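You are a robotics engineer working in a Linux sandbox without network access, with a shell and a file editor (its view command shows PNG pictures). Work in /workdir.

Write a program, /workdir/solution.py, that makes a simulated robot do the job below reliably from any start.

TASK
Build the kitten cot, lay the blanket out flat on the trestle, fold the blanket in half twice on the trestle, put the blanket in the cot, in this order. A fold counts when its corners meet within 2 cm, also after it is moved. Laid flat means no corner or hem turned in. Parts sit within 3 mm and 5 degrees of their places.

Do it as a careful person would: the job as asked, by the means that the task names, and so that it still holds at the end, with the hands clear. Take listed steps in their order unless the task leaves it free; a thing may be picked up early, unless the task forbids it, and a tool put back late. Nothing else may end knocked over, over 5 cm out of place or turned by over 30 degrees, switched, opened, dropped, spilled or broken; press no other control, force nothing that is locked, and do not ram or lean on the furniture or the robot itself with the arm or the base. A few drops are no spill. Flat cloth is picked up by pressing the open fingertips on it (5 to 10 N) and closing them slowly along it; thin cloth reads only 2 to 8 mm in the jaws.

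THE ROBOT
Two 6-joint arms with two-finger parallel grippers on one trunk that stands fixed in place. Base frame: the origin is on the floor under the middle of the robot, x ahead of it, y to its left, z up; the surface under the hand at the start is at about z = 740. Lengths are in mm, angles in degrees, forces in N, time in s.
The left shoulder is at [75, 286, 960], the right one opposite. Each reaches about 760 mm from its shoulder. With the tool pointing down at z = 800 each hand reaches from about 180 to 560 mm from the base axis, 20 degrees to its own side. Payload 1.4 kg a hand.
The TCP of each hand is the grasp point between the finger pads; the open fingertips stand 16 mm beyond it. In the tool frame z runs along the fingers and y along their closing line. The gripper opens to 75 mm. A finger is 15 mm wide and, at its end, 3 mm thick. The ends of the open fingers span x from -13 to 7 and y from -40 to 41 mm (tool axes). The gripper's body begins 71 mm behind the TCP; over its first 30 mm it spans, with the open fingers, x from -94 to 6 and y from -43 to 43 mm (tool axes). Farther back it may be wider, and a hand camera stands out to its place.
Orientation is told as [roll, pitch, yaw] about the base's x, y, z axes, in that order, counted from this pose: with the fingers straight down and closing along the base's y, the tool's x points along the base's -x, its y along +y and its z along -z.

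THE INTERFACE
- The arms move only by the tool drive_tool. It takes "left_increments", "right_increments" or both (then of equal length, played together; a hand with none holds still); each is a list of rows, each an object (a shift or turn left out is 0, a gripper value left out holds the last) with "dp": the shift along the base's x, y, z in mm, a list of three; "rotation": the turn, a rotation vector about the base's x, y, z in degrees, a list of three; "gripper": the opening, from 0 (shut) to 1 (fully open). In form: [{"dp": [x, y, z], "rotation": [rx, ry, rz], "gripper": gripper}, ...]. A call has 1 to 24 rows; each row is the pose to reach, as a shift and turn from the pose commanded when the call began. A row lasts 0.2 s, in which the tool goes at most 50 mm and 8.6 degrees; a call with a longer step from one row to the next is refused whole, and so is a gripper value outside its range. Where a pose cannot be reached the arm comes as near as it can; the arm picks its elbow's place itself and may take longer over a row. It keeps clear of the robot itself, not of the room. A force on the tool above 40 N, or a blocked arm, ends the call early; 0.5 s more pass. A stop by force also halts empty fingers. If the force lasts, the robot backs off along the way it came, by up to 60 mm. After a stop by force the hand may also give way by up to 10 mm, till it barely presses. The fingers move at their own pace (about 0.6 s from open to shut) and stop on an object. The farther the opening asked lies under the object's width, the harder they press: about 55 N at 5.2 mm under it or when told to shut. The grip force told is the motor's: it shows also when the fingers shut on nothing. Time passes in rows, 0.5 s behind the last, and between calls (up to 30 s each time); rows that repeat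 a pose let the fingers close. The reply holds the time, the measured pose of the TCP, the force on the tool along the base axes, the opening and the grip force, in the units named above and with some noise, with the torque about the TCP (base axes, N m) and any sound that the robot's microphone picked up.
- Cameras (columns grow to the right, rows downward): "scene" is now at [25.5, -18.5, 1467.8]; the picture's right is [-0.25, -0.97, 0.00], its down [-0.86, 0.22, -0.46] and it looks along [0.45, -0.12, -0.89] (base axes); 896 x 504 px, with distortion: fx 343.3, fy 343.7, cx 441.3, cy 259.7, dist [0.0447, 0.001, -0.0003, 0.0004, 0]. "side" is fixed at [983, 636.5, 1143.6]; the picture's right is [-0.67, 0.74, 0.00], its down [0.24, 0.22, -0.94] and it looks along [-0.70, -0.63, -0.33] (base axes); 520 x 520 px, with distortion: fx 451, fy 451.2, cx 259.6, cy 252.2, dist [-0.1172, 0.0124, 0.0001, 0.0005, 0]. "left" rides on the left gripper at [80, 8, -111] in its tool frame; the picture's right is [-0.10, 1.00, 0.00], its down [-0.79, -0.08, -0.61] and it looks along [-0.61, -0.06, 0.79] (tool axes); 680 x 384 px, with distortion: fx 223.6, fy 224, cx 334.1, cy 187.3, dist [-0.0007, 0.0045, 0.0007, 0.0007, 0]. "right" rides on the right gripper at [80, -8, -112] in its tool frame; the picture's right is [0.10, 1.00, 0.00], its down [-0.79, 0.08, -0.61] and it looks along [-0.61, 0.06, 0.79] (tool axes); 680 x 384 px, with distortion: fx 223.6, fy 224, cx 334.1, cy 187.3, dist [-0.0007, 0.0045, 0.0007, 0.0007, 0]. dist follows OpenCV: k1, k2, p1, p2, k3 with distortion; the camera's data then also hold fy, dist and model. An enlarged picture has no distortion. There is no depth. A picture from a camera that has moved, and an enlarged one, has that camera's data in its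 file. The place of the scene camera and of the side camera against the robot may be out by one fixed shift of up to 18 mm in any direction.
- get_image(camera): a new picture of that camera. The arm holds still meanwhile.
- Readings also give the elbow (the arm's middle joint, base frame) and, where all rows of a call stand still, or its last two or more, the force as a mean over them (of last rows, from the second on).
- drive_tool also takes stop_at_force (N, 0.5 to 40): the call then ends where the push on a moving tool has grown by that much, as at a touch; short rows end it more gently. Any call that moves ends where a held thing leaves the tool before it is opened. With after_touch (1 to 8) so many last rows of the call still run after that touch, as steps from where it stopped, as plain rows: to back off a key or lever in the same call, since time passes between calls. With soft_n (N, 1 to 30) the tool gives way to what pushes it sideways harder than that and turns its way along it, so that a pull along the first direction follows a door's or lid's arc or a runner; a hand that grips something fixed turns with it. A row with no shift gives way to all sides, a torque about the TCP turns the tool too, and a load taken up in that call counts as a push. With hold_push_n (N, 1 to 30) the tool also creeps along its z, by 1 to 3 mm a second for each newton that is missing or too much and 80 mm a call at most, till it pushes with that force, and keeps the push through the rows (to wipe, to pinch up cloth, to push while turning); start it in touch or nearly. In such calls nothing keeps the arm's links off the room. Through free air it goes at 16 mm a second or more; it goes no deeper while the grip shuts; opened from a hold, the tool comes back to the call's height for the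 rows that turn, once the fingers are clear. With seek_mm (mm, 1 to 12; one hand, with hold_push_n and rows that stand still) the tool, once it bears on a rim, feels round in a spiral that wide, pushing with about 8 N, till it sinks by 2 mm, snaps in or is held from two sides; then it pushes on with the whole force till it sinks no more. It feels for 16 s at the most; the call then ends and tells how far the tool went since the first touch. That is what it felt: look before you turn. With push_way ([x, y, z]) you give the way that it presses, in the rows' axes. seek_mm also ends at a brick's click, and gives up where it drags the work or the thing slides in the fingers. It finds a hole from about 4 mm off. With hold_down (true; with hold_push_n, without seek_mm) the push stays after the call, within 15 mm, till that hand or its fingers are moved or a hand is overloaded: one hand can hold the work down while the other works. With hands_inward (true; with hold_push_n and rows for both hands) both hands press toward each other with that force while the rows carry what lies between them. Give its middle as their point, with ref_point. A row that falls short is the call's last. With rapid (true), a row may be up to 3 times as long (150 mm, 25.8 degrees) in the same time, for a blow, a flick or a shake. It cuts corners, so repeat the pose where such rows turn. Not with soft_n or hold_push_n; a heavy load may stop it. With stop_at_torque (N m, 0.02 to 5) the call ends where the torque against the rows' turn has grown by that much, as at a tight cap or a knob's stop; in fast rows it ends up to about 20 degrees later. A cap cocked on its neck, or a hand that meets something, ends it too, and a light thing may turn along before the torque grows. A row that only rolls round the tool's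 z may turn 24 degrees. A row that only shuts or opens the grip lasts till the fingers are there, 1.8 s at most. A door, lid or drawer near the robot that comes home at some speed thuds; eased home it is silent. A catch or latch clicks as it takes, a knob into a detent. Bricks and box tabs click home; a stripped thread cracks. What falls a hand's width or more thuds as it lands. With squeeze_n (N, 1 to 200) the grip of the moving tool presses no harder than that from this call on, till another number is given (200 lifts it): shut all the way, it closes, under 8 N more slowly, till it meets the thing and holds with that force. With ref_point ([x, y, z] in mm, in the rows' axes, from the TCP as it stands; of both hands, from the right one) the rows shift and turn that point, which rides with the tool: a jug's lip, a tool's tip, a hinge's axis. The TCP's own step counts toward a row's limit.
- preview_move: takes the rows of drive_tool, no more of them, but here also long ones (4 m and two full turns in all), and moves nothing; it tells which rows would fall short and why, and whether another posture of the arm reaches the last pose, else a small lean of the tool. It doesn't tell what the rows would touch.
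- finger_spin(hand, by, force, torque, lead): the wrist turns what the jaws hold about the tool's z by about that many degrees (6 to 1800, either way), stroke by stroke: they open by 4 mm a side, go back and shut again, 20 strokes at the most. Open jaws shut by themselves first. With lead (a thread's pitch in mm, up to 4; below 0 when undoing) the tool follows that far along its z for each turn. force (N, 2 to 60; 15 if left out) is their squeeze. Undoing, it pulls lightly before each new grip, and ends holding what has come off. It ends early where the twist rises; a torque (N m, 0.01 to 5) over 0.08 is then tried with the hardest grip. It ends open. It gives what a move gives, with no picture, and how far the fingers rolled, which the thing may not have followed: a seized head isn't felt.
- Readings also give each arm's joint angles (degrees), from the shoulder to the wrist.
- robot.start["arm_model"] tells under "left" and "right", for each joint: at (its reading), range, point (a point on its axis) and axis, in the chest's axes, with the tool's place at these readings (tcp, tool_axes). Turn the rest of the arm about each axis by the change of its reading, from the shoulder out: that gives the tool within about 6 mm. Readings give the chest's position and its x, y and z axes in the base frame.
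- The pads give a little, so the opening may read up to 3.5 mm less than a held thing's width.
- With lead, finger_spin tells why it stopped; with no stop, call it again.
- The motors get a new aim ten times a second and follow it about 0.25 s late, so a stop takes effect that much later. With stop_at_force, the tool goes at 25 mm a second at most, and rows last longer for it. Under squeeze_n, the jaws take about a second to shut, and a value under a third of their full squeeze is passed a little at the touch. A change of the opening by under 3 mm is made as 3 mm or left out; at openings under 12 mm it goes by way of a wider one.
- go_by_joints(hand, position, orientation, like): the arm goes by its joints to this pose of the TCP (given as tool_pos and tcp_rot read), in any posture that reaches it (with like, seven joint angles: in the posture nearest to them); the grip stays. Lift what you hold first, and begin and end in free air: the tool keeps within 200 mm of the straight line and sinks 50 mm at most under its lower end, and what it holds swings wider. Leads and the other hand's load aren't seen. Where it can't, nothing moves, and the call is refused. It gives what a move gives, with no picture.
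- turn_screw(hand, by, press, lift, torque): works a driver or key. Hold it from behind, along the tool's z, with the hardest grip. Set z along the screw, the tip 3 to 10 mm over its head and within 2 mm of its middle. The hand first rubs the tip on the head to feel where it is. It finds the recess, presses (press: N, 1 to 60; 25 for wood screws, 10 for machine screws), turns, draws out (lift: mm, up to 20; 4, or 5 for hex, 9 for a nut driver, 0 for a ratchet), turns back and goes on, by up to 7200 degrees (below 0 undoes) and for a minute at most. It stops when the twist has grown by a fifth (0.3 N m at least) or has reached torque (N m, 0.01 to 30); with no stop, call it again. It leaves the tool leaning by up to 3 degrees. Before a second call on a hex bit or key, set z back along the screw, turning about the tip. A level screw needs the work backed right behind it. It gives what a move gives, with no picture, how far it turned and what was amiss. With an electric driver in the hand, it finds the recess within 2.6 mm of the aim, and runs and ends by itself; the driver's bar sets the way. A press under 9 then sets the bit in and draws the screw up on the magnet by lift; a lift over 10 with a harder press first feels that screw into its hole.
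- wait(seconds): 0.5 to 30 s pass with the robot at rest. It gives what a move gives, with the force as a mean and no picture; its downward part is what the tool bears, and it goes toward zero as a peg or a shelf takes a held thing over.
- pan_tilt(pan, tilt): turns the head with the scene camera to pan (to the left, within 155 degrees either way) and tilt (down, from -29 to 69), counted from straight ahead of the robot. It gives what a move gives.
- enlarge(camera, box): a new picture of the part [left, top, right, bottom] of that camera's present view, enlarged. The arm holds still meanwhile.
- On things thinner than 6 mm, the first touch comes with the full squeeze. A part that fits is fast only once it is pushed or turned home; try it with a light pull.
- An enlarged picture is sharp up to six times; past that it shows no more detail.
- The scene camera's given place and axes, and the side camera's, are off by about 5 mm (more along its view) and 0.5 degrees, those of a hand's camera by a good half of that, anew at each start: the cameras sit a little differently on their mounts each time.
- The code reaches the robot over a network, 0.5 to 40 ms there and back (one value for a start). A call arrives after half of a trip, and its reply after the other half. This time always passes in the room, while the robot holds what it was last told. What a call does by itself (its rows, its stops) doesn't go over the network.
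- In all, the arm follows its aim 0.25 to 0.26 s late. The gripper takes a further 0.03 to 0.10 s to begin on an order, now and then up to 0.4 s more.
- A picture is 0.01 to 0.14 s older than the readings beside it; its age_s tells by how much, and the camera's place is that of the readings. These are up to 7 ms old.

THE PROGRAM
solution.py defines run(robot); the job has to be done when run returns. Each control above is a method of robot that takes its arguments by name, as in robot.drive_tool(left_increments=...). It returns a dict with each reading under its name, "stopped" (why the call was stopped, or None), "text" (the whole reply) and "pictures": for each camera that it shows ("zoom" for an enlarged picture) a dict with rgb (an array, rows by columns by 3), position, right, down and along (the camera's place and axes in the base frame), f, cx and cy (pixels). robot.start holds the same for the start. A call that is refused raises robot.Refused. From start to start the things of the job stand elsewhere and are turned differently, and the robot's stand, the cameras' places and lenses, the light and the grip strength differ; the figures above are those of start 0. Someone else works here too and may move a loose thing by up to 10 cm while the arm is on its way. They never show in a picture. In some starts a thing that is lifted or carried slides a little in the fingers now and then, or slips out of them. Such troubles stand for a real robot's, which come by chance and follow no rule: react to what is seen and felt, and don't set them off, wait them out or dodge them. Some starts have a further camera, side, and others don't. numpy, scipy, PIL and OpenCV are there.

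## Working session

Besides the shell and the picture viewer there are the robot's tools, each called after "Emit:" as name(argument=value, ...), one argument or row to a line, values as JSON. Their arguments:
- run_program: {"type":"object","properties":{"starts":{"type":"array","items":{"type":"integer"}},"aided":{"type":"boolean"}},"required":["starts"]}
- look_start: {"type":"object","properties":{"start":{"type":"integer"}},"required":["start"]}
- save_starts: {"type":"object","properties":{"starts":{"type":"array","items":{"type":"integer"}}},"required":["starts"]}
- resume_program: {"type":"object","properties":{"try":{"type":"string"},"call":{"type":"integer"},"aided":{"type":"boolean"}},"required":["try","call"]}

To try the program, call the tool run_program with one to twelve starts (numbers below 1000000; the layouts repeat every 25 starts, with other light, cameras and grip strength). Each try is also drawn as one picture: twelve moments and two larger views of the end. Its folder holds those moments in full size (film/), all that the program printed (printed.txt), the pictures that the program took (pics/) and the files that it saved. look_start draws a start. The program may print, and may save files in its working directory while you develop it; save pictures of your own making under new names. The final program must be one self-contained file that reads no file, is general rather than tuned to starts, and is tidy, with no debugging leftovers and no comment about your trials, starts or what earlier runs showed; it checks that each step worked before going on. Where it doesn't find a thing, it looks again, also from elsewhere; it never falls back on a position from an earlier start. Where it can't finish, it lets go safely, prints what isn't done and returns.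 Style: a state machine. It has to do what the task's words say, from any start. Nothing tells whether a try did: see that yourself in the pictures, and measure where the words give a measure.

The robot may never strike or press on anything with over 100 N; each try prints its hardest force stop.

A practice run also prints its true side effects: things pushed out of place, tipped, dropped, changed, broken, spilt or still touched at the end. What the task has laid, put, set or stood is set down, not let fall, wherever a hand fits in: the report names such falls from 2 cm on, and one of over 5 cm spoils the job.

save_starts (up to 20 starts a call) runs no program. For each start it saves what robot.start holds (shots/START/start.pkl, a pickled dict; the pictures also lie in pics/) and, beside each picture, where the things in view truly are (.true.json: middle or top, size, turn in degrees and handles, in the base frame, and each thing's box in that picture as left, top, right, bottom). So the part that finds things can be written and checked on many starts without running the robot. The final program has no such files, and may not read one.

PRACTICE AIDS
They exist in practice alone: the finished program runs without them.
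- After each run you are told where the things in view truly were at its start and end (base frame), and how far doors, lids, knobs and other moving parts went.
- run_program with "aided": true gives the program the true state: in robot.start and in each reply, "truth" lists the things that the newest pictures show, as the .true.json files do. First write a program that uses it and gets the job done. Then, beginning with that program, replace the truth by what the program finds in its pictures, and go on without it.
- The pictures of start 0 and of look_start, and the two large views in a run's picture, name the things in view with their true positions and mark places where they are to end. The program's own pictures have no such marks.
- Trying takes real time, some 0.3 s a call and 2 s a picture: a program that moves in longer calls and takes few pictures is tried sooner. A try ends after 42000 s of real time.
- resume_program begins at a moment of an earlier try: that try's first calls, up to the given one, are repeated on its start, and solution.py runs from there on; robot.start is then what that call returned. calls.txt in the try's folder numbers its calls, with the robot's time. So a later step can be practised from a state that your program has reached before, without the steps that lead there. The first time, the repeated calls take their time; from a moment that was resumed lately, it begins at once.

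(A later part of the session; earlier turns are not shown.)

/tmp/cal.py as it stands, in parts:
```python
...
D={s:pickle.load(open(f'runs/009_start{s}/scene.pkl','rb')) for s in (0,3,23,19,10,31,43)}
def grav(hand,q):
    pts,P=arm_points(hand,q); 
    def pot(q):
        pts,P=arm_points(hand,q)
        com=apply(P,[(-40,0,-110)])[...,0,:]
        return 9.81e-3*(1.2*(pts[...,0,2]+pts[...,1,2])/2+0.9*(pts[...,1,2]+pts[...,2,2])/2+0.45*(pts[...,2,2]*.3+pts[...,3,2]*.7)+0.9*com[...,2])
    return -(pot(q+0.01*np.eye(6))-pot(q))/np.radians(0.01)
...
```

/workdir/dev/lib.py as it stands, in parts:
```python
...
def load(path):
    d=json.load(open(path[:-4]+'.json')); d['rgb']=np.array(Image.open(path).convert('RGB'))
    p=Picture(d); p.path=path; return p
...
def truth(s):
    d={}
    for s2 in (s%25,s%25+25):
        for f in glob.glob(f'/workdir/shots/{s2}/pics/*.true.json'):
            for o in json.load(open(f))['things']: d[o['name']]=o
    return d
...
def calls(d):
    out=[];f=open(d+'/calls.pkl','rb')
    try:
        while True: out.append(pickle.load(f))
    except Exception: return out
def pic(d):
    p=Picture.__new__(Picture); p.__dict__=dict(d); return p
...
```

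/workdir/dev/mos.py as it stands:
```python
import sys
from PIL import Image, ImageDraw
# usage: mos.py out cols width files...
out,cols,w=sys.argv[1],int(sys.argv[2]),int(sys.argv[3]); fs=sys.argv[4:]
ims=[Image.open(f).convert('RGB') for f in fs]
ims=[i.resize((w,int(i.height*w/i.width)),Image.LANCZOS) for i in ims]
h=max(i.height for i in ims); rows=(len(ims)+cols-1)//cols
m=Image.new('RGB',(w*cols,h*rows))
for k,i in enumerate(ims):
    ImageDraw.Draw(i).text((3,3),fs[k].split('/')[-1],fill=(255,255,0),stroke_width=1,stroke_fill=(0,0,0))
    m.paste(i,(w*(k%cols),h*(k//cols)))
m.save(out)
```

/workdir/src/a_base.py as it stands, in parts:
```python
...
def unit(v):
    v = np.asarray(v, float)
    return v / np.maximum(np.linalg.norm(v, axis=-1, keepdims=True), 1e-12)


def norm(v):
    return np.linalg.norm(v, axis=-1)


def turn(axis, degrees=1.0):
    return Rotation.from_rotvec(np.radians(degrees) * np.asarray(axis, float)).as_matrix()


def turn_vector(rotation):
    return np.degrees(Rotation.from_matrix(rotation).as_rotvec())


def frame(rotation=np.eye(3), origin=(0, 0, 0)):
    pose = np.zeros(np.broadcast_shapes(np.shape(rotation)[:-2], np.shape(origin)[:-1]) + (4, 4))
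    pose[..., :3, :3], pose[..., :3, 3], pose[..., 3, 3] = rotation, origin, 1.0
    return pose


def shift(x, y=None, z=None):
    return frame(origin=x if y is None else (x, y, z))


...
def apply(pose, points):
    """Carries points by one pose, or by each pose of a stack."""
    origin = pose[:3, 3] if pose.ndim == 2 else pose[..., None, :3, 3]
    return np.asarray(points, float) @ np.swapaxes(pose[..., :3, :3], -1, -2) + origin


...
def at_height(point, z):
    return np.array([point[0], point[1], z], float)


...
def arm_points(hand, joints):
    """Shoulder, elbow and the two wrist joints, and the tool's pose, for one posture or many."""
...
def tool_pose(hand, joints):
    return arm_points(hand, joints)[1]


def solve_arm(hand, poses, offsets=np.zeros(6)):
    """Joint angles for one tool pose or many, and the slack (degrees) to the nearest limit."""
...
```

```bash
cd /workdir && cat > /tmp/cal2.py <<'E'
exec(open('/tmp/cal.py').read().split("def fit(")[0])
for s,d in D.items(): d['S']=[a+(grav(a[0],a[1]),) for a in d['S'] if a[2] is not None]
# per hand: off6 base3 baserot3 tool3 flex6 cube3 ; cam 6 + scale
def fit(d,S,sp,test=None):
    eye=pic(d['view']).eye
    def cc(x): return shift(eye+x[51:54])@frame(turn(x[48:51]))@shift(-eye)
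    def errs(x,S):
        out=[];C=cc(x)
        for k,h in enumerate(HANDS):
            s=[a for a in S if a[0]==h]; y=x[24*k:24*k+24]
            q=np.array([a[1]+y[15:21]*a[5] for a in s])+y[:6]
            pts=apply(C@np.array([a[2] for a in s]),HAND_MARKS)
            M=HAND_MARKS+y[12:15]; M[2]+=y[21:24]+(0.4,1.3*SIDE[h],-.5)
            B=shift(ARM_BASE[h]+y[6:9])@frame(turn(y[9:12]))@shift(-ARM_BASE[h])
            e=apply(B@tool_pose(h,q),M)-pts; r=unit(pts-eye); al=(e*r).sum(-1,keepdims=True)
            out.append(np.concatenate([e-r*al,al-x[54]],-1))
        return np.concatenate(out)
    pr=np.r_[np.tile(np.r_[[2.5]*6,[sp[0]]*3,[sp[1]]*3,[sp[2]]*3,np.array([1,.1,.1,.5,.5,.5])*sp[3],[sp[4]]*3],2),.15,.15,.4,8,8,8,3]+1e-4
    def m(x):
        return np.r_[(errs(x,S)*(1,1,1,.3)).ravel()/1.0,x/pr,((cc(x)@d['cot'])[2,3]-740)/1.0]
    f=optimize.least_squares(m,np.zeros(55),x_scale=pr); return f.x,errs(f.x,test or S),cc(f.x)
if __name__=='__main__':
  for sp in ((15,0,0,0,0),(0,0,15,0,0),(0,1,0,0,0),(15,0,0,1,0),(15,1,15,1,2)):
    print(sp)
    for s,d in D.items():
        x,e,C=fit(d,d['S'],sp); T=truth(s)
        print(s,'camrot',x[48:51],'lat',np.sqrt((e[...,:3]**2).sum(-1).mean(0)),'al',x[54].round(1),e[...,3].std().round(1),'cot',((C@d['cot'])[:3,3]-at_height(T['cot']['top'],740)).round(1),'rack',((C@d['rack'])[:3,3]-at_height(T['board rack']['centre'],740)).round(1))
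        if sp==(15,0,0,1,0):
            for k in (0,24): print('       ',x[k:k+6].round(1),x[k+6:k+9].round(1),x[k+16:k+21])
E
python /tmp/cal2.py
```

```text
(15, 0, 0, 0, 0)
0 camrot [-0.26  0.27  0.09] lat [2.39 2.37 2.2 ] al 6.7 3.8 cot [ 1.6 -4.4  0.1] rack [ 0.9 -5.5 -1.7]
3 camrot [0.04 0.03 0.05] lat [1.51 1.56 1.07] al 2.6 3.0 cot [-7.7 -5.4 -0. ] rack [-5.5 -2.1  2.2]
23 camrot [-0.04  0.22 -0.06] lat [1.49 1.45 0.99] al 3.0 3.0 cot [-0.1  8.4  0. ] rack [-4.   7.6  0.2]
19 camrot [-0.25  0.34 -0.03] lat [1.43 1.39 1.18] al 3.3 2.5 cot [-6.4  1.9  0. ] rack [-4.   0.5  0.5]
10 camrot [ 0.05  0.23 -0.03] lat [1.48 1.39 1.24] al 4.2 3.7 cot [-6.7 -3.6  0. ] rack [-3.6 -6.8  3.7]
31 camrot [0.26 0.21 0.06] lat [1.3  1.28 1.04] al 4.6 3.2 cot [-8.8 -0.1 -0.1] rack [-2.6  5.2  4.2]
43 camrot [-0.23  0.26 -0.07] lat [1.38 1.33 1.33] al 1.5 3.3 cot [-0.3  1.   0. ] rack [ 1.5  0.4 -1.7]
(0, 0, 15, 0, 0)
0 camrot [-0.3   0.51  2.69] lat [2.54 2.49 2.44] al 3.1 3.7 cot [ 6.7 16.3 -0.9] rack [-24.9  13.3  -2.9]
3 camrot [0.01 0.11 1.59] lat [1.43 1.37 1.21] al 1.5 2.8 cot [-9.9  8.6 -0.1] rack [-23.3  -4.3   2.7]
23 camrot [ 0.01  0.3  -1.13] lat [1.19 1.16 1.06] al 2.1 2.4 cot [-17.4  -3.2  -0.2] rack [-5.9 -4.9  0.6]
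19 camrot [-0.27  0.39 -0.08] lat [1.1  1.11 1.21] al 3.5 2.2 cot [-11.   -4.1   0.5] rack [-7.8 -5.4  0.6]
10 camrot [-0.03  0.31 -1.23] lat [1.13 1.01 1.29] al 2.7 3.4 cot [-22.4  -8.4  -0.1] rack [ -1.5 -13.5   2.2]
31 camrot [0.29 0.18 1.01] lat [1.2  1.19 1.21] al 3.3 3.1 cot [-10.7   7.6  -1.3] rack [-14.3   4.5   3. ]
43 camrot [-0.33  0.26 -1.49] lat [1.02 0.93 1.36] al 1.6 2.8 cot [-11.3  -9.5  -0.7] rack [ 11.7 -12.8  -3.9]
(0, 1, 0, 0, 0)
0 camrot [-0.03 -0.03  2.58] lat [2.53 2.5  2.58] al 4.2 4.1 cot [ 7.7 17.  -1.2] rack [-22.7  14.1  -0.3]
3 camrot [ 0.17 -0.12  1.62] lat [1.57 1.67 1.12] al 1.8 3.1 cot [-8.8  9.  -0.7] rack [-22.5  -4.2   1.3]
23 camrot [-0.13  0.06 -1.23] lat [1.56 1.55 0.99] al 2.1 3.1 cot [-17.2  -3.6   0.1] rack [-4.2 -5.5 -0.9]
19 camrot [-0.18  0.06 -0.08] lat [1.43 1.36 1.15] al 3.3 2.5 cot [-9.5 -3.9  0.1] rack [-6.4 -5.2  1.3]
10 camrot [-0.24  0.13 -1.2 ] lat [1.69 1.49 1.23] al 3.0 3.7 cot [-21.5  -9.2   0.6] rack [ -1.  -14.2  -0. ]
31 camrot [ 0.19 -0.11  1.11] lat [1.37 1.34 1.1 ] al 4.0 3.4 cot [-9.6  7.6 -0.6] rack [-14.1   3.6   0. ]
43 camrot [-0.38 -0.16 -1.68] lat [1.43 1.31 1.29] al 1.2 3.3 cot [-12.  -10.9  -1.3] rack [ 13.8 -14.6  -4.4]
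(15, 0, 0, 1, 0)
0 camrot [-0.33  0.26  0.09] lat [2.14 2.04 1.92] al 4.6 3.8 cot [ 3.9 -6.   0.1] rack [ 3.3 -7.1 -2.5]
        [ 0.4 -0.2 -0.4  6.8 -0.6  0.5] [30.  -4.8 -7.4] [ 0.2  -0.03 -0.11  1.19 -0.02]
        [ 0.3  0.7  0.1 -1.8 -0.3 -1.9] [  1.7 -10.3   0.8] [-0.01 -0.03  0.71  0.69  0.  ]
3 camrot [ 0.06 -0.02  0.05] lat [1.3  1.31 1.01] al 1.9 2.9 cot [-8.4 -5.8 -0. ] rack [-6.1 -2.5  1.8]
        [-0.1 -0.4  0.3  2.9 -1.8  2.8] [ 9.1  3.3 -0.3] [ 0.02  0.11  0.49  0.74 -0.01]
        [ 0.4 -0.4 -0.3  0.2 -2.3  1.6] [-6.7 -0.8  1.9] [ 0.05  0.05  0.82  0.26 -0.  ]
23 camrot [-0.03  0.13 -0.05] lat [1.1  1.06 0.73] al 2.3 2.7 cot [-3.5  7.8 -0. ] rack [-7.4  7.   0.3]
        [ 0.   0.1 -0.6  1.1  0.6  1.5] [-3.3  7.   0.5] [0.04 0.03 0.9  0.41 0.02]
        [ 0.3 -0.2 -0.1  2.8  0.4  0.6] [ 8.6  3.7 -2. ] [0.04 0.04 0.86 0.74 0.01]
19 camrot [-0.28  0.34 -0.03] lat [1.24 1.19 0.95] al 2.4 2.3 cot [-8.7  2.3  0. ] rack [-6.2  0.9 -0.1]
        [ 0.9  0.1  0.9  0.3 -3.1  2.1] [1.  5.7 2.4] [ 0.03 -0.05  0.57  0.84  0.02]
        [ 0.1  0.1  0.3  1.1 -1.1  4.5] [1.8 6.2 0.9] [0.02 0.04 0.67 0.97 0.01]
10 camrot [-0.01  0.18 -0.04] lat [1.11 0.97 1.01] al 2.5 3.3 cot [-10.6  -3.5  -0. ] rack [-7.4 -6.8  2.8]
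        [-0.5  0.2 -0.1 -0.1  0.5  4. ] [-3.4 -0.8  4.9] [ 0.06  0.08  0.64  0.92 -0.  ]
        [ 0.2 -0.4  0.1  3.9 -1.3  0.8] [ 8.7 -3.  -4.3] [ 0.07 -0.02  0.92  1.42  0.01]
31 camrot [0.29 0.19 0.06] lat [1.14 1.2  0.96] al 3.4 3.0 cot [-9.5 -1.4 -0.1] rack [-3.3  4.   4.3]
        [-0.5  0.6  0.2  2.3  0.3  1.4] [7.3 3.8 3.4] [-0.01 -0.02  0.75  0.67  0.02]
        [-0.6 -1.2  0.7  0.8  0.5 -1.3] [-2.3  0.7  3. ] [ 0.12  0.    0.44  0.18 -0.01]
43 camrot [-0.21  0.16 -0.06] lat [1.14 1.06 1.05] al 0.7 2.8 cot [-3.  -0.8 -0. ] rack [-1.3 -1.4 -1.3]
        [ 0.2 -0.5  0.7 -3.7 -0.9 -1.3] [-11.2  -0.3   5.8] [ 0.07  0.03  0.66  0.71 -0.01]
        [-0.1  0.3  0.8  0.6  0.  -1.3] [ 5.1 -1.2  4. ] [ 0.02 -0.04  1.03  0.76  0.  ]
(15, 1, 15, 1, 2)
0 camrot [-0.    0.05  0.1 ] lat [1.99 1.96 1.79] al 6.0 3.6 cot [ 7.4 -0.5  0. ] rack [ 6.7 -1.6  1.3]
3 camrot [-0.01  0.02  0.05] lat [1.23 1.18 0.89] al 1.6 2.6 cot [-8.7 -5.7  0. ] rack [-6.5 -2.4  1.6]
23 camrot [-0.01  0.02 -0.05] lat [0.9  0.9  0.78] al 3.7 2.1 cot [-3.   7.8  0. ] rack [-7.   7.1  0.8]
19 camrot [-0.04  0.02 -0.03] lat [0.92 0.9  0.79] al 3.5 2.0 cot [-5.8  3.  -0. ] rack [-3.4  1.6  3.3]
10 camrot [-0.    0.02 -0.04] lat [0.96 0.82 0.86] al 2.5 2.9 cot [-8.7 -2.7  0. ] rack [-5.5 -5.9  3.2]
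31 camrot [0.01 0.03 0.06] lat [0.95 1.02 0.77] al 3.6 2.8 cot [-7.8 -4.3 -0. ] rack [-1.6  1.   0.1]
43 camrot [-0.02  0.01 -0.06] lat [0.92 0.74 0.94] al 1.6 2.4 cot [-2.1  0.4 -0. ] rack [-0.4 -0.2  1.9]
```

```bash
cd /workdir && cat > /tmp/cal3.py <<'E'
exec(open('/tmp/cal.py').read().split("def fit(")[0])
for s,d in D.items():
    d['S']=[a+(grav(a[0],a[1]),) for a in d['S'] if a[2] is not None]
    d['A']={h:[np.array([a[i] for a in d['S'] if a[0]==h]) for i in (1,2,5)] for h in HANDS}; d['eye']=pic(d['view']).eye
PR=np.r_[np.tile([.5,.5,.5,3,3,3,12,12,12],2),.15,.15,.1,1,1,8]
def cc(d,x): return shift(d['eye']+x[21:24])@frame(turn(x[18:21]))@shift(-d['eye'])
def errs(d,x,G,sel=None):
    out=[];C=cc(d,x)
    for k,h in enumerate(HANDS):
        q,P,t=d['A'][h]; y=x[9*k:9*k+9]
        if sel is not None: q,P,t=q[sel[k]],P[sel[k]],t[sel[k]]
        q=q+y[:6]+t*[0,G[0],G[0],G[1],G[1],0]+np.tanh(t/0.05)*[0,0,0,G[2],G[2],0]
        pts=apply(C@P,HAND_MARKS); M=HAND_MARKS+G[3:6]; M[2]+=G[6:9]*(1,SIDE[h],1)
        e=apply(tool_pose(h,q),M)+y[6:9]-pts; r=unit(pts-d['eye']); al=(e*r).sum(-1,keepdims=True)
        out.append(np.concatenate([e-r*al,al-G[9]],-1))
    return np.concatenate(out)
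def res(d,x,G,sel=None): return np.r_[(errs(d,x,G,sel)*(1,1,1,.3)).ravel(),x/PR,((cc(d,x)@d['cot'])[2,3]-740)]
ds=list(D.values())
for gp in ([0,0,0]+[0]*6+[5],[1,3,0]+[0]*6+[5],[1,0,2]+[0]*6+[5],[1,3,2]+[0]*6+[5],[1,3,2]+[5]*6+[5]):
    gp=np.array(gp)+1e-5
    f=optimize.least_squares(lambda z:np.r_[np.concatenate([res(d,z[10+24*i:34+24*i],z[:10]) for i,d in enumerate(ds)]),z[:10]/gp],np.zeros(10+24*len(ds)),x_scale=np.r_[gp,np.tile(PR,len(ds))],loss='soft_l1',f_scale=2,max_nfev=12)
    G=f.x[:10]; print(G,round(f.cost),[np.sqrt((errs(d,f.x[10+24*i:34+24*i],G)[...,:3]**2).sum(-1).mean()).round(2) for i,d in enumerate(ds)])
for i,(s,d) in enumerate(D.items()):
    x=f.x[10+24*i:34+24*i]; print(s,x.round(1)); print('    ',norm(errs(d,x,G)[:,:,:3]).max(1).round(1))
rng=np.random.default_rng(0)
for n in (3,4,5,6,8):
    E=[]
    for i,d in enumerate(ds):
        xf=f.x[10+24*i:34+24*i]
        for rep in range(3):
            sel=[rng.permutation(len(d['A'][h][0]))[:n] for h in HANDS]
            x=optimize.least_squares(lambda x:res(d,x,G,sel),np.zeros(24),x_scale=PR).x
            e=errs(d,x,G)-errs(d,xf,G); E.append(e[:,:2].mean(1))
    E=np.concatenate(E); print(n,'lat',np.sqrt((E[:,:3]**2).sum(1).mean()).round(2),'al',np.sqrt((E[:,3]**2).mean()).round(2),np.abs(E[:,3]).max().round(1))
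E
python /tmp/cal3.py
```

```text
[ 0.    0.    0.    0.    0.   -0.    0.    0.   -0.    3.43] 890 [np.float64(2.48), np.float64(1.45), np.float64(1.41), np.float64(1.41), np.float64(1.43), np.float64(1.24), np.float64(1.47)]
[ 0.05  0.82  0.    0.   -0.   -0.   -0.    0.   -0.    2.39] 722 [np.float64(2.51), np.float64(1.27), np.float64(1.03), np.float64(1.26), np.float64(1.11), np.float64(1.18), np.float64(1.22)]
[ 0.05  0.    0.35  0.   -0.   -0.   -0.    0.   -0.    2.14] 729 [np.float64(2.41), np.float64(1.33), np.float64(1.03), np.float64(1.27), np.float64(1.13), np.float64(1.18), np.float64(1.24)]
[ 0.05  0.53  0.16  0.   -0.   -0.   -0.    0.   -0.    2.11] 704 [np.float64(2.44), np.float64(1.27), np.float64(0.97), np.float64(1.21), np.float64(1.08), np.float64(1.15), np.float64(1.19)]
[ 0.05  0.35  0.14  0.93 -0.04 -0.65 -0.89  0.38 -0.94  3.17] 601 [np.float64(2.45), np.float64(1.19), np.float64(0.83), np.float64(0.95), np.float64(0.98), np.float64(1.02), np.float64(0.98)]
0 [ 0.1  1.  -0.6  6.1  0.   0.2 28.7 -0.1 -5.4  0.2  0.   0.  -2.1 -0.4 -1.8 -1.3 -4.7  0.9 -0.3  0.2  0.  -0.1 -0.  -0.9]
     [2.6 2.1 2.2 4.2 1.6 1.  3.8 2.6 2.  0.8 6.5 8.1 1.8 1.  1.3 1.2 2.  1.9 1.  1.7 0.5 1.7 0.4 0.3 0.7 1.3]
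3 [-0.2 -0.6  0.5  2.7 -1.6  2.6 10.1  4.5 -1.3  0.3 -0.3  0.  -0.4 -2.3  1.7 -6.4  0.9  2.5  0.1  0.1  0.  -0.  -0.   0.6]
     [1.3 1.1 2.1 0.8 1.  0.9 0.6 1.5 2.1 2.2 0.6 0.6 1.3 1.8 1.6 0.9 0.6 1.6 1.7 1.3 3.8 1.4 0.6 1.  0.6 2.5 1.2]
23 [ 0.1  0.1 -0.3  0.5  0.6  1.3 -3.   6.9  2.   0.3 -0.2  0.1  2.3  0.4  0.8  9.2  4.3 -1.5  0.   0.3 -0.  -0.  -0.   1.7]
     [1.3 1.2 0.4 1.4 1.1 0.5 1.1 1.3 1.2 1.  0.3 0.5 0.9 1.9 1.  0.9 1.  0.8 1.  1.1 1.2 1.3 1.  0.5 0.6 1.3]
19 [ 0.8 -0.1  0.5  0.  -2.9  2.1  0.5  6.9  1.3  0.1 -0.2  0.4  0.9 -1.2  4.6  0.9  7.2  0.  -0.3  0.5 -0.  -0.  -0.1  0.3]
     [2.4 1.  1.  1.3 1.  1.5 1.1 1.1 0.6 1.1 1.1 0.8 0.9 0.8 1.3 1.1 0.7 0.8 1.7 0.7 1.5 1.1 0.7 1.  2.1 0.9 0.5 1.2]
10 [-0.5  0.3 -0.  -0.4  0.7  3.7 -3.1  3.7  4.3  0.2 -0.1  0.   3.3 -1.5  1.   9.6  1.5 -3.2  0.   0.2  0.  -0.  -0.1  1.5]
     [1.7 1.5 1.  0.8 1.  0.9 1.2 0.5 1.7 1.1 1.4 0.5 1.1 1.5 2.2 1.3 0.5 0.4 2.5 1.8 1.  1.8 0.9 1.3 0.9 1.  1.6 0.7]
31 [-0.5 -0.1  0.1  2.   0.4  1.2  8.8  2.5  3.1 -0.5 -0.3  0.4  0.3  0.3 -1.2 -1.4 -0.5  3.9  0.3  0.2  0.  -0.1 -0.   2.9]
     [1.7 1.  0.9 1.6 0.9 1.  0.6 2.2 0.7 0.2 1.6 1.1 1.8 0.7 1.2 1.8 0.7 0.6 2.5 0.9 1.  1.5 2.8 1.4 0.5 0.9 0.7 1.2]
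43 [  0.2  -0.2   0.4  -4.   -0.8  -1.4 -14.3  -3.5   4.1  -0.   -0.1   0.4   0.2  -0.1  -1.3   2.4  -4.8   1.9  -0.2   0.2  -0.    0.1   0.1  -0.3]
     [1.2 1.  1.5 1.1 1.5 2.  2.  1.2 0.9 0.7 0.9 0.8 0.8 1.  2.4 0.8 1.  1.2 1.5 1.  1.2 0.5 1.3 2.  1.6 0.7 1.4]
3 lat 1.32 al 1.42 5.8
4 lat 1.24 al 1.56 6.8
5 lat 1.06 al 0.99 3.7
6 lat 0.73 al 1.06 5.0
8 lat 0.64 al 0.82 4.7
```

```bash
cd /workdir && python - <<'E'
s=open('/tmp/cal3.py').read()
s=s.replace("q=q+y[:6]+t*","q=solve_arm(h,shift(y[6:9])@tool_pose(h,q))[0]+y[:6]+t*").replace("M)+y[6:9]-pts","M)-pts")
s=s.replace("[0,0,0]+[0]*6+[5],[1,3,0]+[0]*6+[5],[1,0,2]+[0]*6+[5],[1,3,2]+[0]*6+[5],","[1,3,2]+[5]*6+[5],").replace(",[1,3,2]+[5]*6+[5]):",",[1,3,0]+[5]*6+[5]):")
s=s.split("rng=np")[0]+'''
for i,(s,d) in enumerate(D.items()):
    x=f.x[10+24*i:34+24*i]; st=pickle.load(open(f'shots/{s}/start.pkl','rb')) if s<40 else None
    c=calls(f'runs/009_start{s}'); r=[a[3] for a in c if a[1]=='drive_tool'][8]
    for k,h in enumerate(HANDS):
        P=frame(Rotation.from_euler('xyz',r[h+'_tcp_rot'],True).as_matrix()@DOWN,r[h+'_tool_pos']); j=np.array(r[h+'_joint angles'])
        print(s,h,(solve_arm(h,P)[0]-(j[[0,1,3,4,5,6]]-[0,0,0,0,90,0])).round(1),end=' ')
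        if st:
            P=frame(Rotation.from_euler('xyz',st[h+'_tcp_rot'],True).as_matrix()@DOWN,st[h+'_tool_pos']); y=x[9*k:9*k+9]
            print('err at start',(tool_pose(h,solve_arm(h,shift(y[6:9])@P)[0]+y[:6])-P)[:3,3].round(1),end='')
        print()
'''
open('/tmp/cal4.py','w').write(s)
E
python /tmp/cal4.py
```

```text
[ 0.05  0.37  0.14  0.96 -0.05 -0.61 -0.85  0.39 -0.95  3.35] 607 [np.float64(2.39), np.float64(1.19), np.float64(0.84), np.float64(0.95), np.float64(0.98), np.float64(1.02), np.float64(0.99)]
[ 0.03  0.65  0.    0.98 -0.01 -0.39 -0.74  0.44 -0.96  3.7 ] 668 [np.float64(2.73), np.float64(1.22), np.float64(0.95), np.float64(1.12), np.float64(1.03), np.float64(1.09), np.float64(1.07)]
0 [-0.2  0.7 -0.2  6.   0.3  0.4 33.   4.5 -3.5  0.1 -0.  -0.  -2.  -0.3 -1.6  1.  -2.3  1.  -0.1  0.   0.  -0.1  0.1  0.4]
     [3.3 1.8 1.8 3.7 1.5 0.9 4.8 3.1 2.6 1.8 8.  8.9 1.6 1.6 1.5 1.6 1.8 1.8 1.3 1.7 0.6 1.8 0.5 0.3 0.6 1.9]
3 [-0.1 -0.3  0.2  2.9 -1.6  2.5 10.   4.1 -1.8  0.3 -0.  -0.  -0.4 -2.3  1.8 -6.4  0.4  2.5  0.   0.  -0.  -0.  -0.   0.4]
     [1.4 1.3 2.2 1.  0.8 1.2 0.4 1.4 2.2 1.8 0.7 1.2 1.6 1.8 1.6 0.8 0.7 1.5 1.6 1.3 3.9 1.3 0.7 0.9 0.6 2.5 1.2]
23 [ 0.   0.  -0.1  0.3  0.7  1.4 -0.8  7.3  0.9  0.3 -0.1  0.1  2.2  0.3  0.7 11.2  3.5 -1.8 -0.   0.1 -0.  -0.1 -0.1  0.3]
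     [1.5 1.5 0.5 1.5 1.1 0.8 1.2 1.5 1.2 1.  0.4 0.7 1.1 1.7 1.4 1.  1.4 1.1 1.1 1.4 1.5 1.8 1.3 0.7 0.6 1.6]
19 [ 0.7 -0.3  0.1  0.4 -2.6  2.1  4.2  9.4 -0.   0.  -0.3  0.3  1.1 -1.2  4.8  5.   9.  -1.2 -0.1  0.1 -0.  -0.1 -0.1 -0.3]
     [2.9 1.4 1.5 2.1 0.7 1.7 1.2 1.2 1.  1.  1.3 0.9 0.6 1.2 1.  1.4 1.1 1.1 1.7 1.1 1.5 1.7 0.8 1.3 2.3 1.5 0.9 1.1]
10 [-0.5  0.2 -0.1 -0.3  0.7  3.7 -1.3  3.9  2.   0.2  0.   0.1  3.2 -1.5  1.  11.7  0.8 -3.6 -0.   0.   0.  -0.1 -0.   0.1]
     [1.6 1.7 0.9 0.7 1.  1.3 1.2 0.7 1.6 1.1 1.5 0.7 1.2 1.5 2.2 1.3 0.6 0.8 2.5 1.9 1.3 2.  0.8 1.3 1.6 1.  1.4 0.6]
31 [-0.4 -0.   0.1  2.   0.3  1.2 10.5  0.5  0.2 -0.3 -0.1  0.1  0.6  0.  -1.1  1.  -4.1  2.   0.1  0.   0.  -0.1  0.   0.4]
     [1.8 1.  1.1 1.5 1.  1.  0.5 2.6 0.6 0.3 1.7 1.  2.4 1.2 1.1 1.7 0.6 0.8 2.8 1.  0.8 1.8 2.6 1.3 1.  1.3 0.9 0.9]
43 [  0.2  -0.1   0.1  -3.5  -0.8  -1.5 -12.8  -1.4   3.2  -0.1  -0.1   0.1   0.6  -0.1  -1.2   4.   -3.8   0.2  -0.1   0.   -0.    0.1   0.   -0.3]
     [1.7 1.2 1.9 1.  1.6 2.5 2.3 1.4 1.1 0.8 0.9 0.9 0.9 1.3 2.  0.8 1.1 1.2 1.6 1.2 1.4 0.9 1.3 2.1 1.5 0.7 1.5]
0 left [12.8 -0.   0.1 -0.1  0.  -0. ] err at start [14.2 19.1 -2.1]
0 right [-0.  -0.   0.1 -0.1 -0.2 -0.4] err at start [ 8.8  2.  -0.2]
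3 left [-4.   0.   0.   0.1 -0.1  0. ] err at start [ 12.3 -12.   -1.8]
3 right [ 0.  -0.   0.1 -0.  -0.2 -0.2] err at start [-1.5 -2.9  1.4]
23 left [ 8.8 -0.   0.  -0.1  0.   0.1] err at start [-2.1  8.2  1.6]
23 right [-0.1  0.1 -0.1  0.1  0.4  0.8] err at start [ 1.1  4.  -0. ]
19 left [-77.8  -0.    0.   -0.    0.    0. ] err at start [2.6 3.1 0.7]
19 right [-0.   0.1 -0.1 -0.  -0.4 -0.8] err at start [-0.5  1.7 -0.2]
10 left [-4.2  0.   0.  -0.1 -0.1 -0. ] err at start [0.6 1.8 1.4]
10 right [ 0.1  0.   0.1  0.  -0.3 -0.7] err at start [ 0.7 -9.4 -2. ]
31 left [-25.2   0.    0.1  -0.    0.    0.1] err at start [ 9.6 -8.9  0.6]
31 right [ 0.1  0.1  0.   0.   0.2 -0.2] err at start [-1.8 -4.7  2.4]
43 left [ 4.2 -0.   0.1 -0.1  0.   0.1] 
43 right [-0.   0.  -0.1  0.  -0.2 -0.6] 
```

```bash
cd /workdir && cat > /tmp/cal5.py <<'E'
exec(open('/tmp/cal3.py').read().split("ds=list")[0])
np.set_printoptions(precision=1)
G=np.array([ 0.05,0.35,0.14,0.93,-0.04,-0.65,-0.89,0.38,-0.94,3.17])
d=D[0]; x=optimize.least_squares(lambda x:res(d,x,G),np.zeros(24),x_scale=PR,loss='soft_l1').x
e=errs(d,x,G)
for a,ee in zip(d['S'],e):
    if a[0]=='left':
        P=cc(d,x)@a[2]; Q=tool_pose('left',a[1])
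        print(a[4],a[1],'pos',Q[:3,3].round(),'dpos',P[:3,3]-Q[:3,3],'drot base',turn_vector(P[:3,:3]@Q[:3,:3].T),'tool',turn_vector(Q[:3,:3].T@P[:3,:3]),'res',ee[:2,:].mean(0),ee[2,:3])
E
python /tmp/cal5.py
```

```text
12 [ 37.1  10.  124.   23.5 -45.3  12.9] pos [386. 390. 907.] dpos [  9.6 -16.1  -7.6] drot base [-5.   6.3  0.4] tool [-1.2  5.2 -6. ] res [-1.5  0.4 -0.7  2.9] [-1.1  0.4 -0.2]
15 [  6.1  18.4  87.4  59.1 -20.3   7. ] pos [437. 277. 970.] dpos [ 0.2 -5.2 -6.4] drot base [-0.8  7.7  0.5] tool [-1.   7.  -3.1] res [-1.   0.1 -0.7  3.6] [-0.3 -0.  -0.3]
18 [ -9.7  20.8 106.3  48.7 -43.1  28.7] pos [354. 119. 924.] dpos [5.  1.8 2.6] drot base [0.9 6.6 0.2] tool [-2.1  4.3 -4.7] res [-1.3  0.  -0.8  7.1] [ 1.3 -1.8 -0. ]
24 [ -4.6  34.1 106.    1.1 -37.1  24.8] pos [512. 148. 852.] dpos [  4.3   1.  -16.2] drot base [0.8 7.6 0.6] tool [-2.9  5.1 -4.9] res [-2.6 -0.2 -2.   3.6] [-1.4  0.7 -0.6]
27 [-47.5  39.5  86.2  61.  -26.    9.1] pos [240. -14. 856.] dpos [13.5 18.4 -1.4] drot base [5.6 4.8 0.6] tool [-1.2  6.2 -3.8] res [-0.9 -0.8 -0.3 -1.4] [ 0.2 -0.8 -0. ]
30 [-38.7  37.8 100.7  16.1 -61.  -41.4] pos [319. -75. 848.] dpos [ 11.   14.6 -17.2] drot base [ 5.9  5.4 -0.1] tool [ 2.1  3.9 -6.6] res [ 0.2  0.4  0.1 -1.1] [-0.5  0.1 -0.2]
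33 [-34.3  40.   64.7  64.5 -61.3 -67.4] pos [370. -64. 969.] dpos [  6.5  12.8 -14.8] drot base [5.5 6.2 0.1] tool [ 3.3  2.5 -7.2] res [3.3 0.5 2.1 1.6] [ 2.8 -0.8  2. ]
37 [ 28.5  13.2 106.8  73.    4.6  52.3] pos [283. 397. 916.] dpos [  9.  -15.    2.2] drot base [-3.7  5.5  0.2] tool [-4.8  4.6  0.4] res [-0.8  1.7  0.9 -0.2] [-0.2  1.3  0.9]
40 [ 18.7 -17.1 133.8  64.3 -29.2 102.6] pos [282. 250. 957.] dpos [10.2 -7.8 -6.8] drot base [-2.3  6.2  0.5] tool [-5.5 -1.  -3.7] res [-0.3  1.4  0.6 -2.5] [-0.   1.1  0.7]
43 [-49.7  40.3  80.5  33.8 -33.8  97. ] pos [ 297. -178.  920.] dpos [ 16.   15.  -23.1] drot base [ 5.7  4.7 -0.5] tool [-6.4 -0.6 -3.7] res [-0.2  0.1 -0.2 -2.4] [ 0.2 -0.1  0.2]
46 [-22.4  61.4  55.8  54.2 -34.8  90.4] pos [496. -21. 844.] dpos [ -2.9  11.1 -14.3] drot base [3.  7.4 0.6] tool [-6.2 -0.  -5.1] res [ 5.4 -2.6  3.8  6.6] [ 3.5 -1.8  3.2]
49 [ 25.   56.4  52.1  75.6 -30.3  73.6] pos [532. 387. 891.] dpos [-1.9 -7.9 -9. ] drot base [-3.4  6.6  0.9] tool [-5.6  2.  -4.5] res [ 7.4 -4.5  3.2  4.6] [ 6.3 -5.3  2.7]
52 [-28.    2.1 150.5 -13.9 -31.6  85.4] pos [285.  40. 887.] dpos [ 11.9   8.5 -17.9] drot base [2.4 6.8 0.6] tool [-5.4  0.8 -4.7] res [-0.8 -0.4 -0.4  1.4] [-0.3 -1.3 -0.3]
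```

```bash
cd /workdir && cat > /tmp/cal6.py <<'E'
exec(open('/tmp/cal3.py').read().split("PR=")[0])
G=np.array([ 0.05,0.35,0.14,0.93,-0.04,-0.65,-0.89,0.38,-0.94,3.17])
N=33
def cc(d,x): return shift(d['eye']+x[-3:])@frame(turn(x[-6:-3]))@shift(-d['eye'])
def errs(d,x):
    out=[];C=cc(d,x)
    for k,h in enumerate(HANDS):
        q0,P,t=d['A'][h]; y=x[N*k:N*k+N]
        q=q0+y[:6]+t*([0,G[0],G[0],G[1],G[1],0]+y[9:15])+np.tanh(t/0.05)*[0,0,0,G[2],G[2],0]+(q0-[0,30,90,40,0,0])*y[15:21]/100
        pts=apply(C@P,HAND_MARKS); M=HAND_MARKS+G[3:6]+y[24:27]; M[2]+=G[6:9]*(1,SIDE[h],1)
        A,T=arm_points(h,q); dl=(unit(np.diff(A,axis=1))*y[21:24,None]).sum(1)
        B=shift(ARM_BASE[h]+y[6:9])@frame(turn(y[27:30]))@shift(-ARM_BASE[h])
        e=apply(B@T,M)+dl[:,None]+((T[:,:3,3]-[350,0,900])*y[30:33]/100)[:,None]-pts; r=unit(pts-d['eye']); al=(e*r).sum(-1,keepdims=True)
        out.append(np.concatenate([e-r*al,al-G[9]],-1))
    return np.concatenate(out)
for name,sl,sg in (('none',slice(0,0),0),('flex',slice(9,15),.5),('gain',slice(15,21),3),('len',slice(21,24),10),('tool',slice(24,27),10),('brot',slice(27,30),2),('scale',slice(30,33),3)):
    p=np.r_[.5,.5,.5,3,3,3,12,12,12,np.full(N-9,1e-5)]; p[sl]=sg; PR=np.r_[p,p,.15,.15,.1,1,1,8]
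    o=[]
    for s in (0,3,10,43):
        d=D[s]; f=optimize.least_squares(lambda x:np.r_[(errs(d,x)*(1,1,1,.3)).ravel(),x/PR,((cc(d,x)@d['cot'])[2,3]-740)],0*PR,x_scale=PR)
        o.append((s,round(f.cost),f.x[:N][sl],f.x[N:][sl]))
    print(name,*o,sep='\n   ')
E
python /tmp/cal6.py
```

```text
none
   (0, 274, array([], dtype=float64), array([], dtype=float64))
   (3, 86, array([], dtype=float64), array([], dtype=float64))
   (10, 80, array([], dtype=float64), array([], dtype=float64))
   (43, 68, array([], dtype=float64), array([], dtype=float64))
flex
   (0, 226, array([-0.  ,  0.18, -0.12, -0.71,  0.69, -0.03]), array([ 0.  ,  0.  , -0.13,  0.21, -0.3 , -0.01]))
   (3, 83, array([ 0.  , -0.05,  0.08, -0.15,  0.29, -0.02]), array([ 0.  , -0.01,  0.  ,  0.3 ,  0.05,  0.01]))
   (10, 78, array([-0.  ,  0.02,  0.07, -0.13,  0.08, -0.02]), array([ 0.  ,  0.02, -0.07,  0.26,  0.39, -0.01]))
   (43, 65, array([-0.  ,  0.  , -0.03, -0.02,  0.17, -0.01]), array([-0.  , -0.02, -0.18,  0.35,  0.1 ,  0.01]))
gain
   (0, 178, array([ 1.27,  1.92, -0.72,  0.74, -0.65, -1.82]), array([-0.54,  0.57,  0.72,  0.52,  0.61,  0.37]))
   (3, 80, array([-0.64, -0.9 ,  0.06,  0.25, -0.73,  0.15]), array([ 0.11,  0.54,  0.35, -0.26,  0.44, -0.12]))
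   (10, 74, array([0.05, 0.74, 0.3 , 0.44, 0.08, 0.25]), array([-0.35,  0.74,  0.31, -0.23, -0.52,  0.03]))
   (43, 61, array([-0.48, -0.06,  0.07,  0.09, -0.32,  0.18]), array([-0.15,  0.18,  0.44, -0.16, -0.41,  0.42]))
len
   (0, 214, array([-1.44, -4.3 ,  2.02]), array([1.15, 0.74, 0.54]))
   (3, 83, array([ 0.09, -0.11, -0.15]), array([ 1.83, -0.19, -0.84]))
   (10, 72, array([ 2.46, -1.88,  0.32]), array([-0.25, -0.25, -1.02]))
   (43, 64, array([-0.66,  0.19, -0.01]), array([ 0.91,  1.27, -0.05]))
tool
   (0, 244, array([-1.49, -1.35,  2.1 ]), array([0.02, 0.13, 0.8 ]))
   (3, 84, array([ 0.16,  0.08, -0.61]), array([-0.16, -0.34, -0.86]))
   (10, 72, array([-0.83, -0.49, -0.01]), array([ 0.4 , -0.14, -0.54]))
   (43, 66, array([ 0.29, -0.02,  0.06]), array([ 0.46, -0.46,  0.24]))
brot
   (0, 269, array([ 0.49, -0.24,  0.24]), array([ 0.33, -0.2 ,  0.16]))
   (3, 83, array([-0.14, -0.08, -0.22]), array([ 0.4 , -0.61,  0.34]))
   (10, 77, array([ 0.07, -0.4 , -0.43]), array([-0.14, -0.28,  0.18]))
   (43, 63, array([ 0.18, -0.7 ,  0.26]), array([ 0.17, -0.16, -0.03]))
scale
   (0, 211, array([-2.25, -0.97, -1.99]), array([0.74, 0.28, 0.88]))
   (3, 79, array([ 0.25, -0.3 , -0.14]), array([-0.66,  0.63,  0.04]))
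   (10, 71, array([ 0.4 , -0.21, -2.39]), array([-0.11, -0.28,  1.68]))
   (43, 62, array([ 0.34, -0.33,  0.58]), array([ 0.31,  0.35, -0.13]))
```

```bash
cd /workdir && head -8 runs/009_start8/log.txt; ls runs/009_start8/pics runs/009_start3/pics | grep png | head -24; python dev/mos.py /tmp/m.png 3 620 $(ls runs/009_start8/pics/*.png | tail -7 | grep -v 00[0-2]_) $(ls runs/009_start3/pics/*.png | sed -n 9,12p) runs/009_start{0,3}/d001_all.jpg
```

```text
[6 t=6.2 r=9] cot [712.4 -19.3 743.7] -44.87 0.95 
[6 t=6.2 r=9] leaflet [460.5 618.2 740. ] -45.53 0.81 
[7 t=6.2 r=11] rack [369.8 671.9 740. ] -142.91 0.15 0.04 
[10 t=9.8 r=14] rack [351.9 657.2 740. ] -145.82 0.16 0.05 
Traceback (most recent call last):
  File "solution.py", line 7, in run
    sc.survey()
    ~~~~~~~~~^^
000_left.png
000_right.png
000_scene.png
000_side.png
002_scene.png
004_scene.png
005_scene.png
006_zoom.png
007_zoom.png
009_scene.png
010_zoom.png
014_scene.png
015_zoom.png
017_scene.png
020_zoom.png
024_zoom.png
027_zoom.png
031_zoom.png
034_zoom.png
038_zoom.png
041_zoom.png
045_zoom.png
048_zoom.png
052_zoom.png
```

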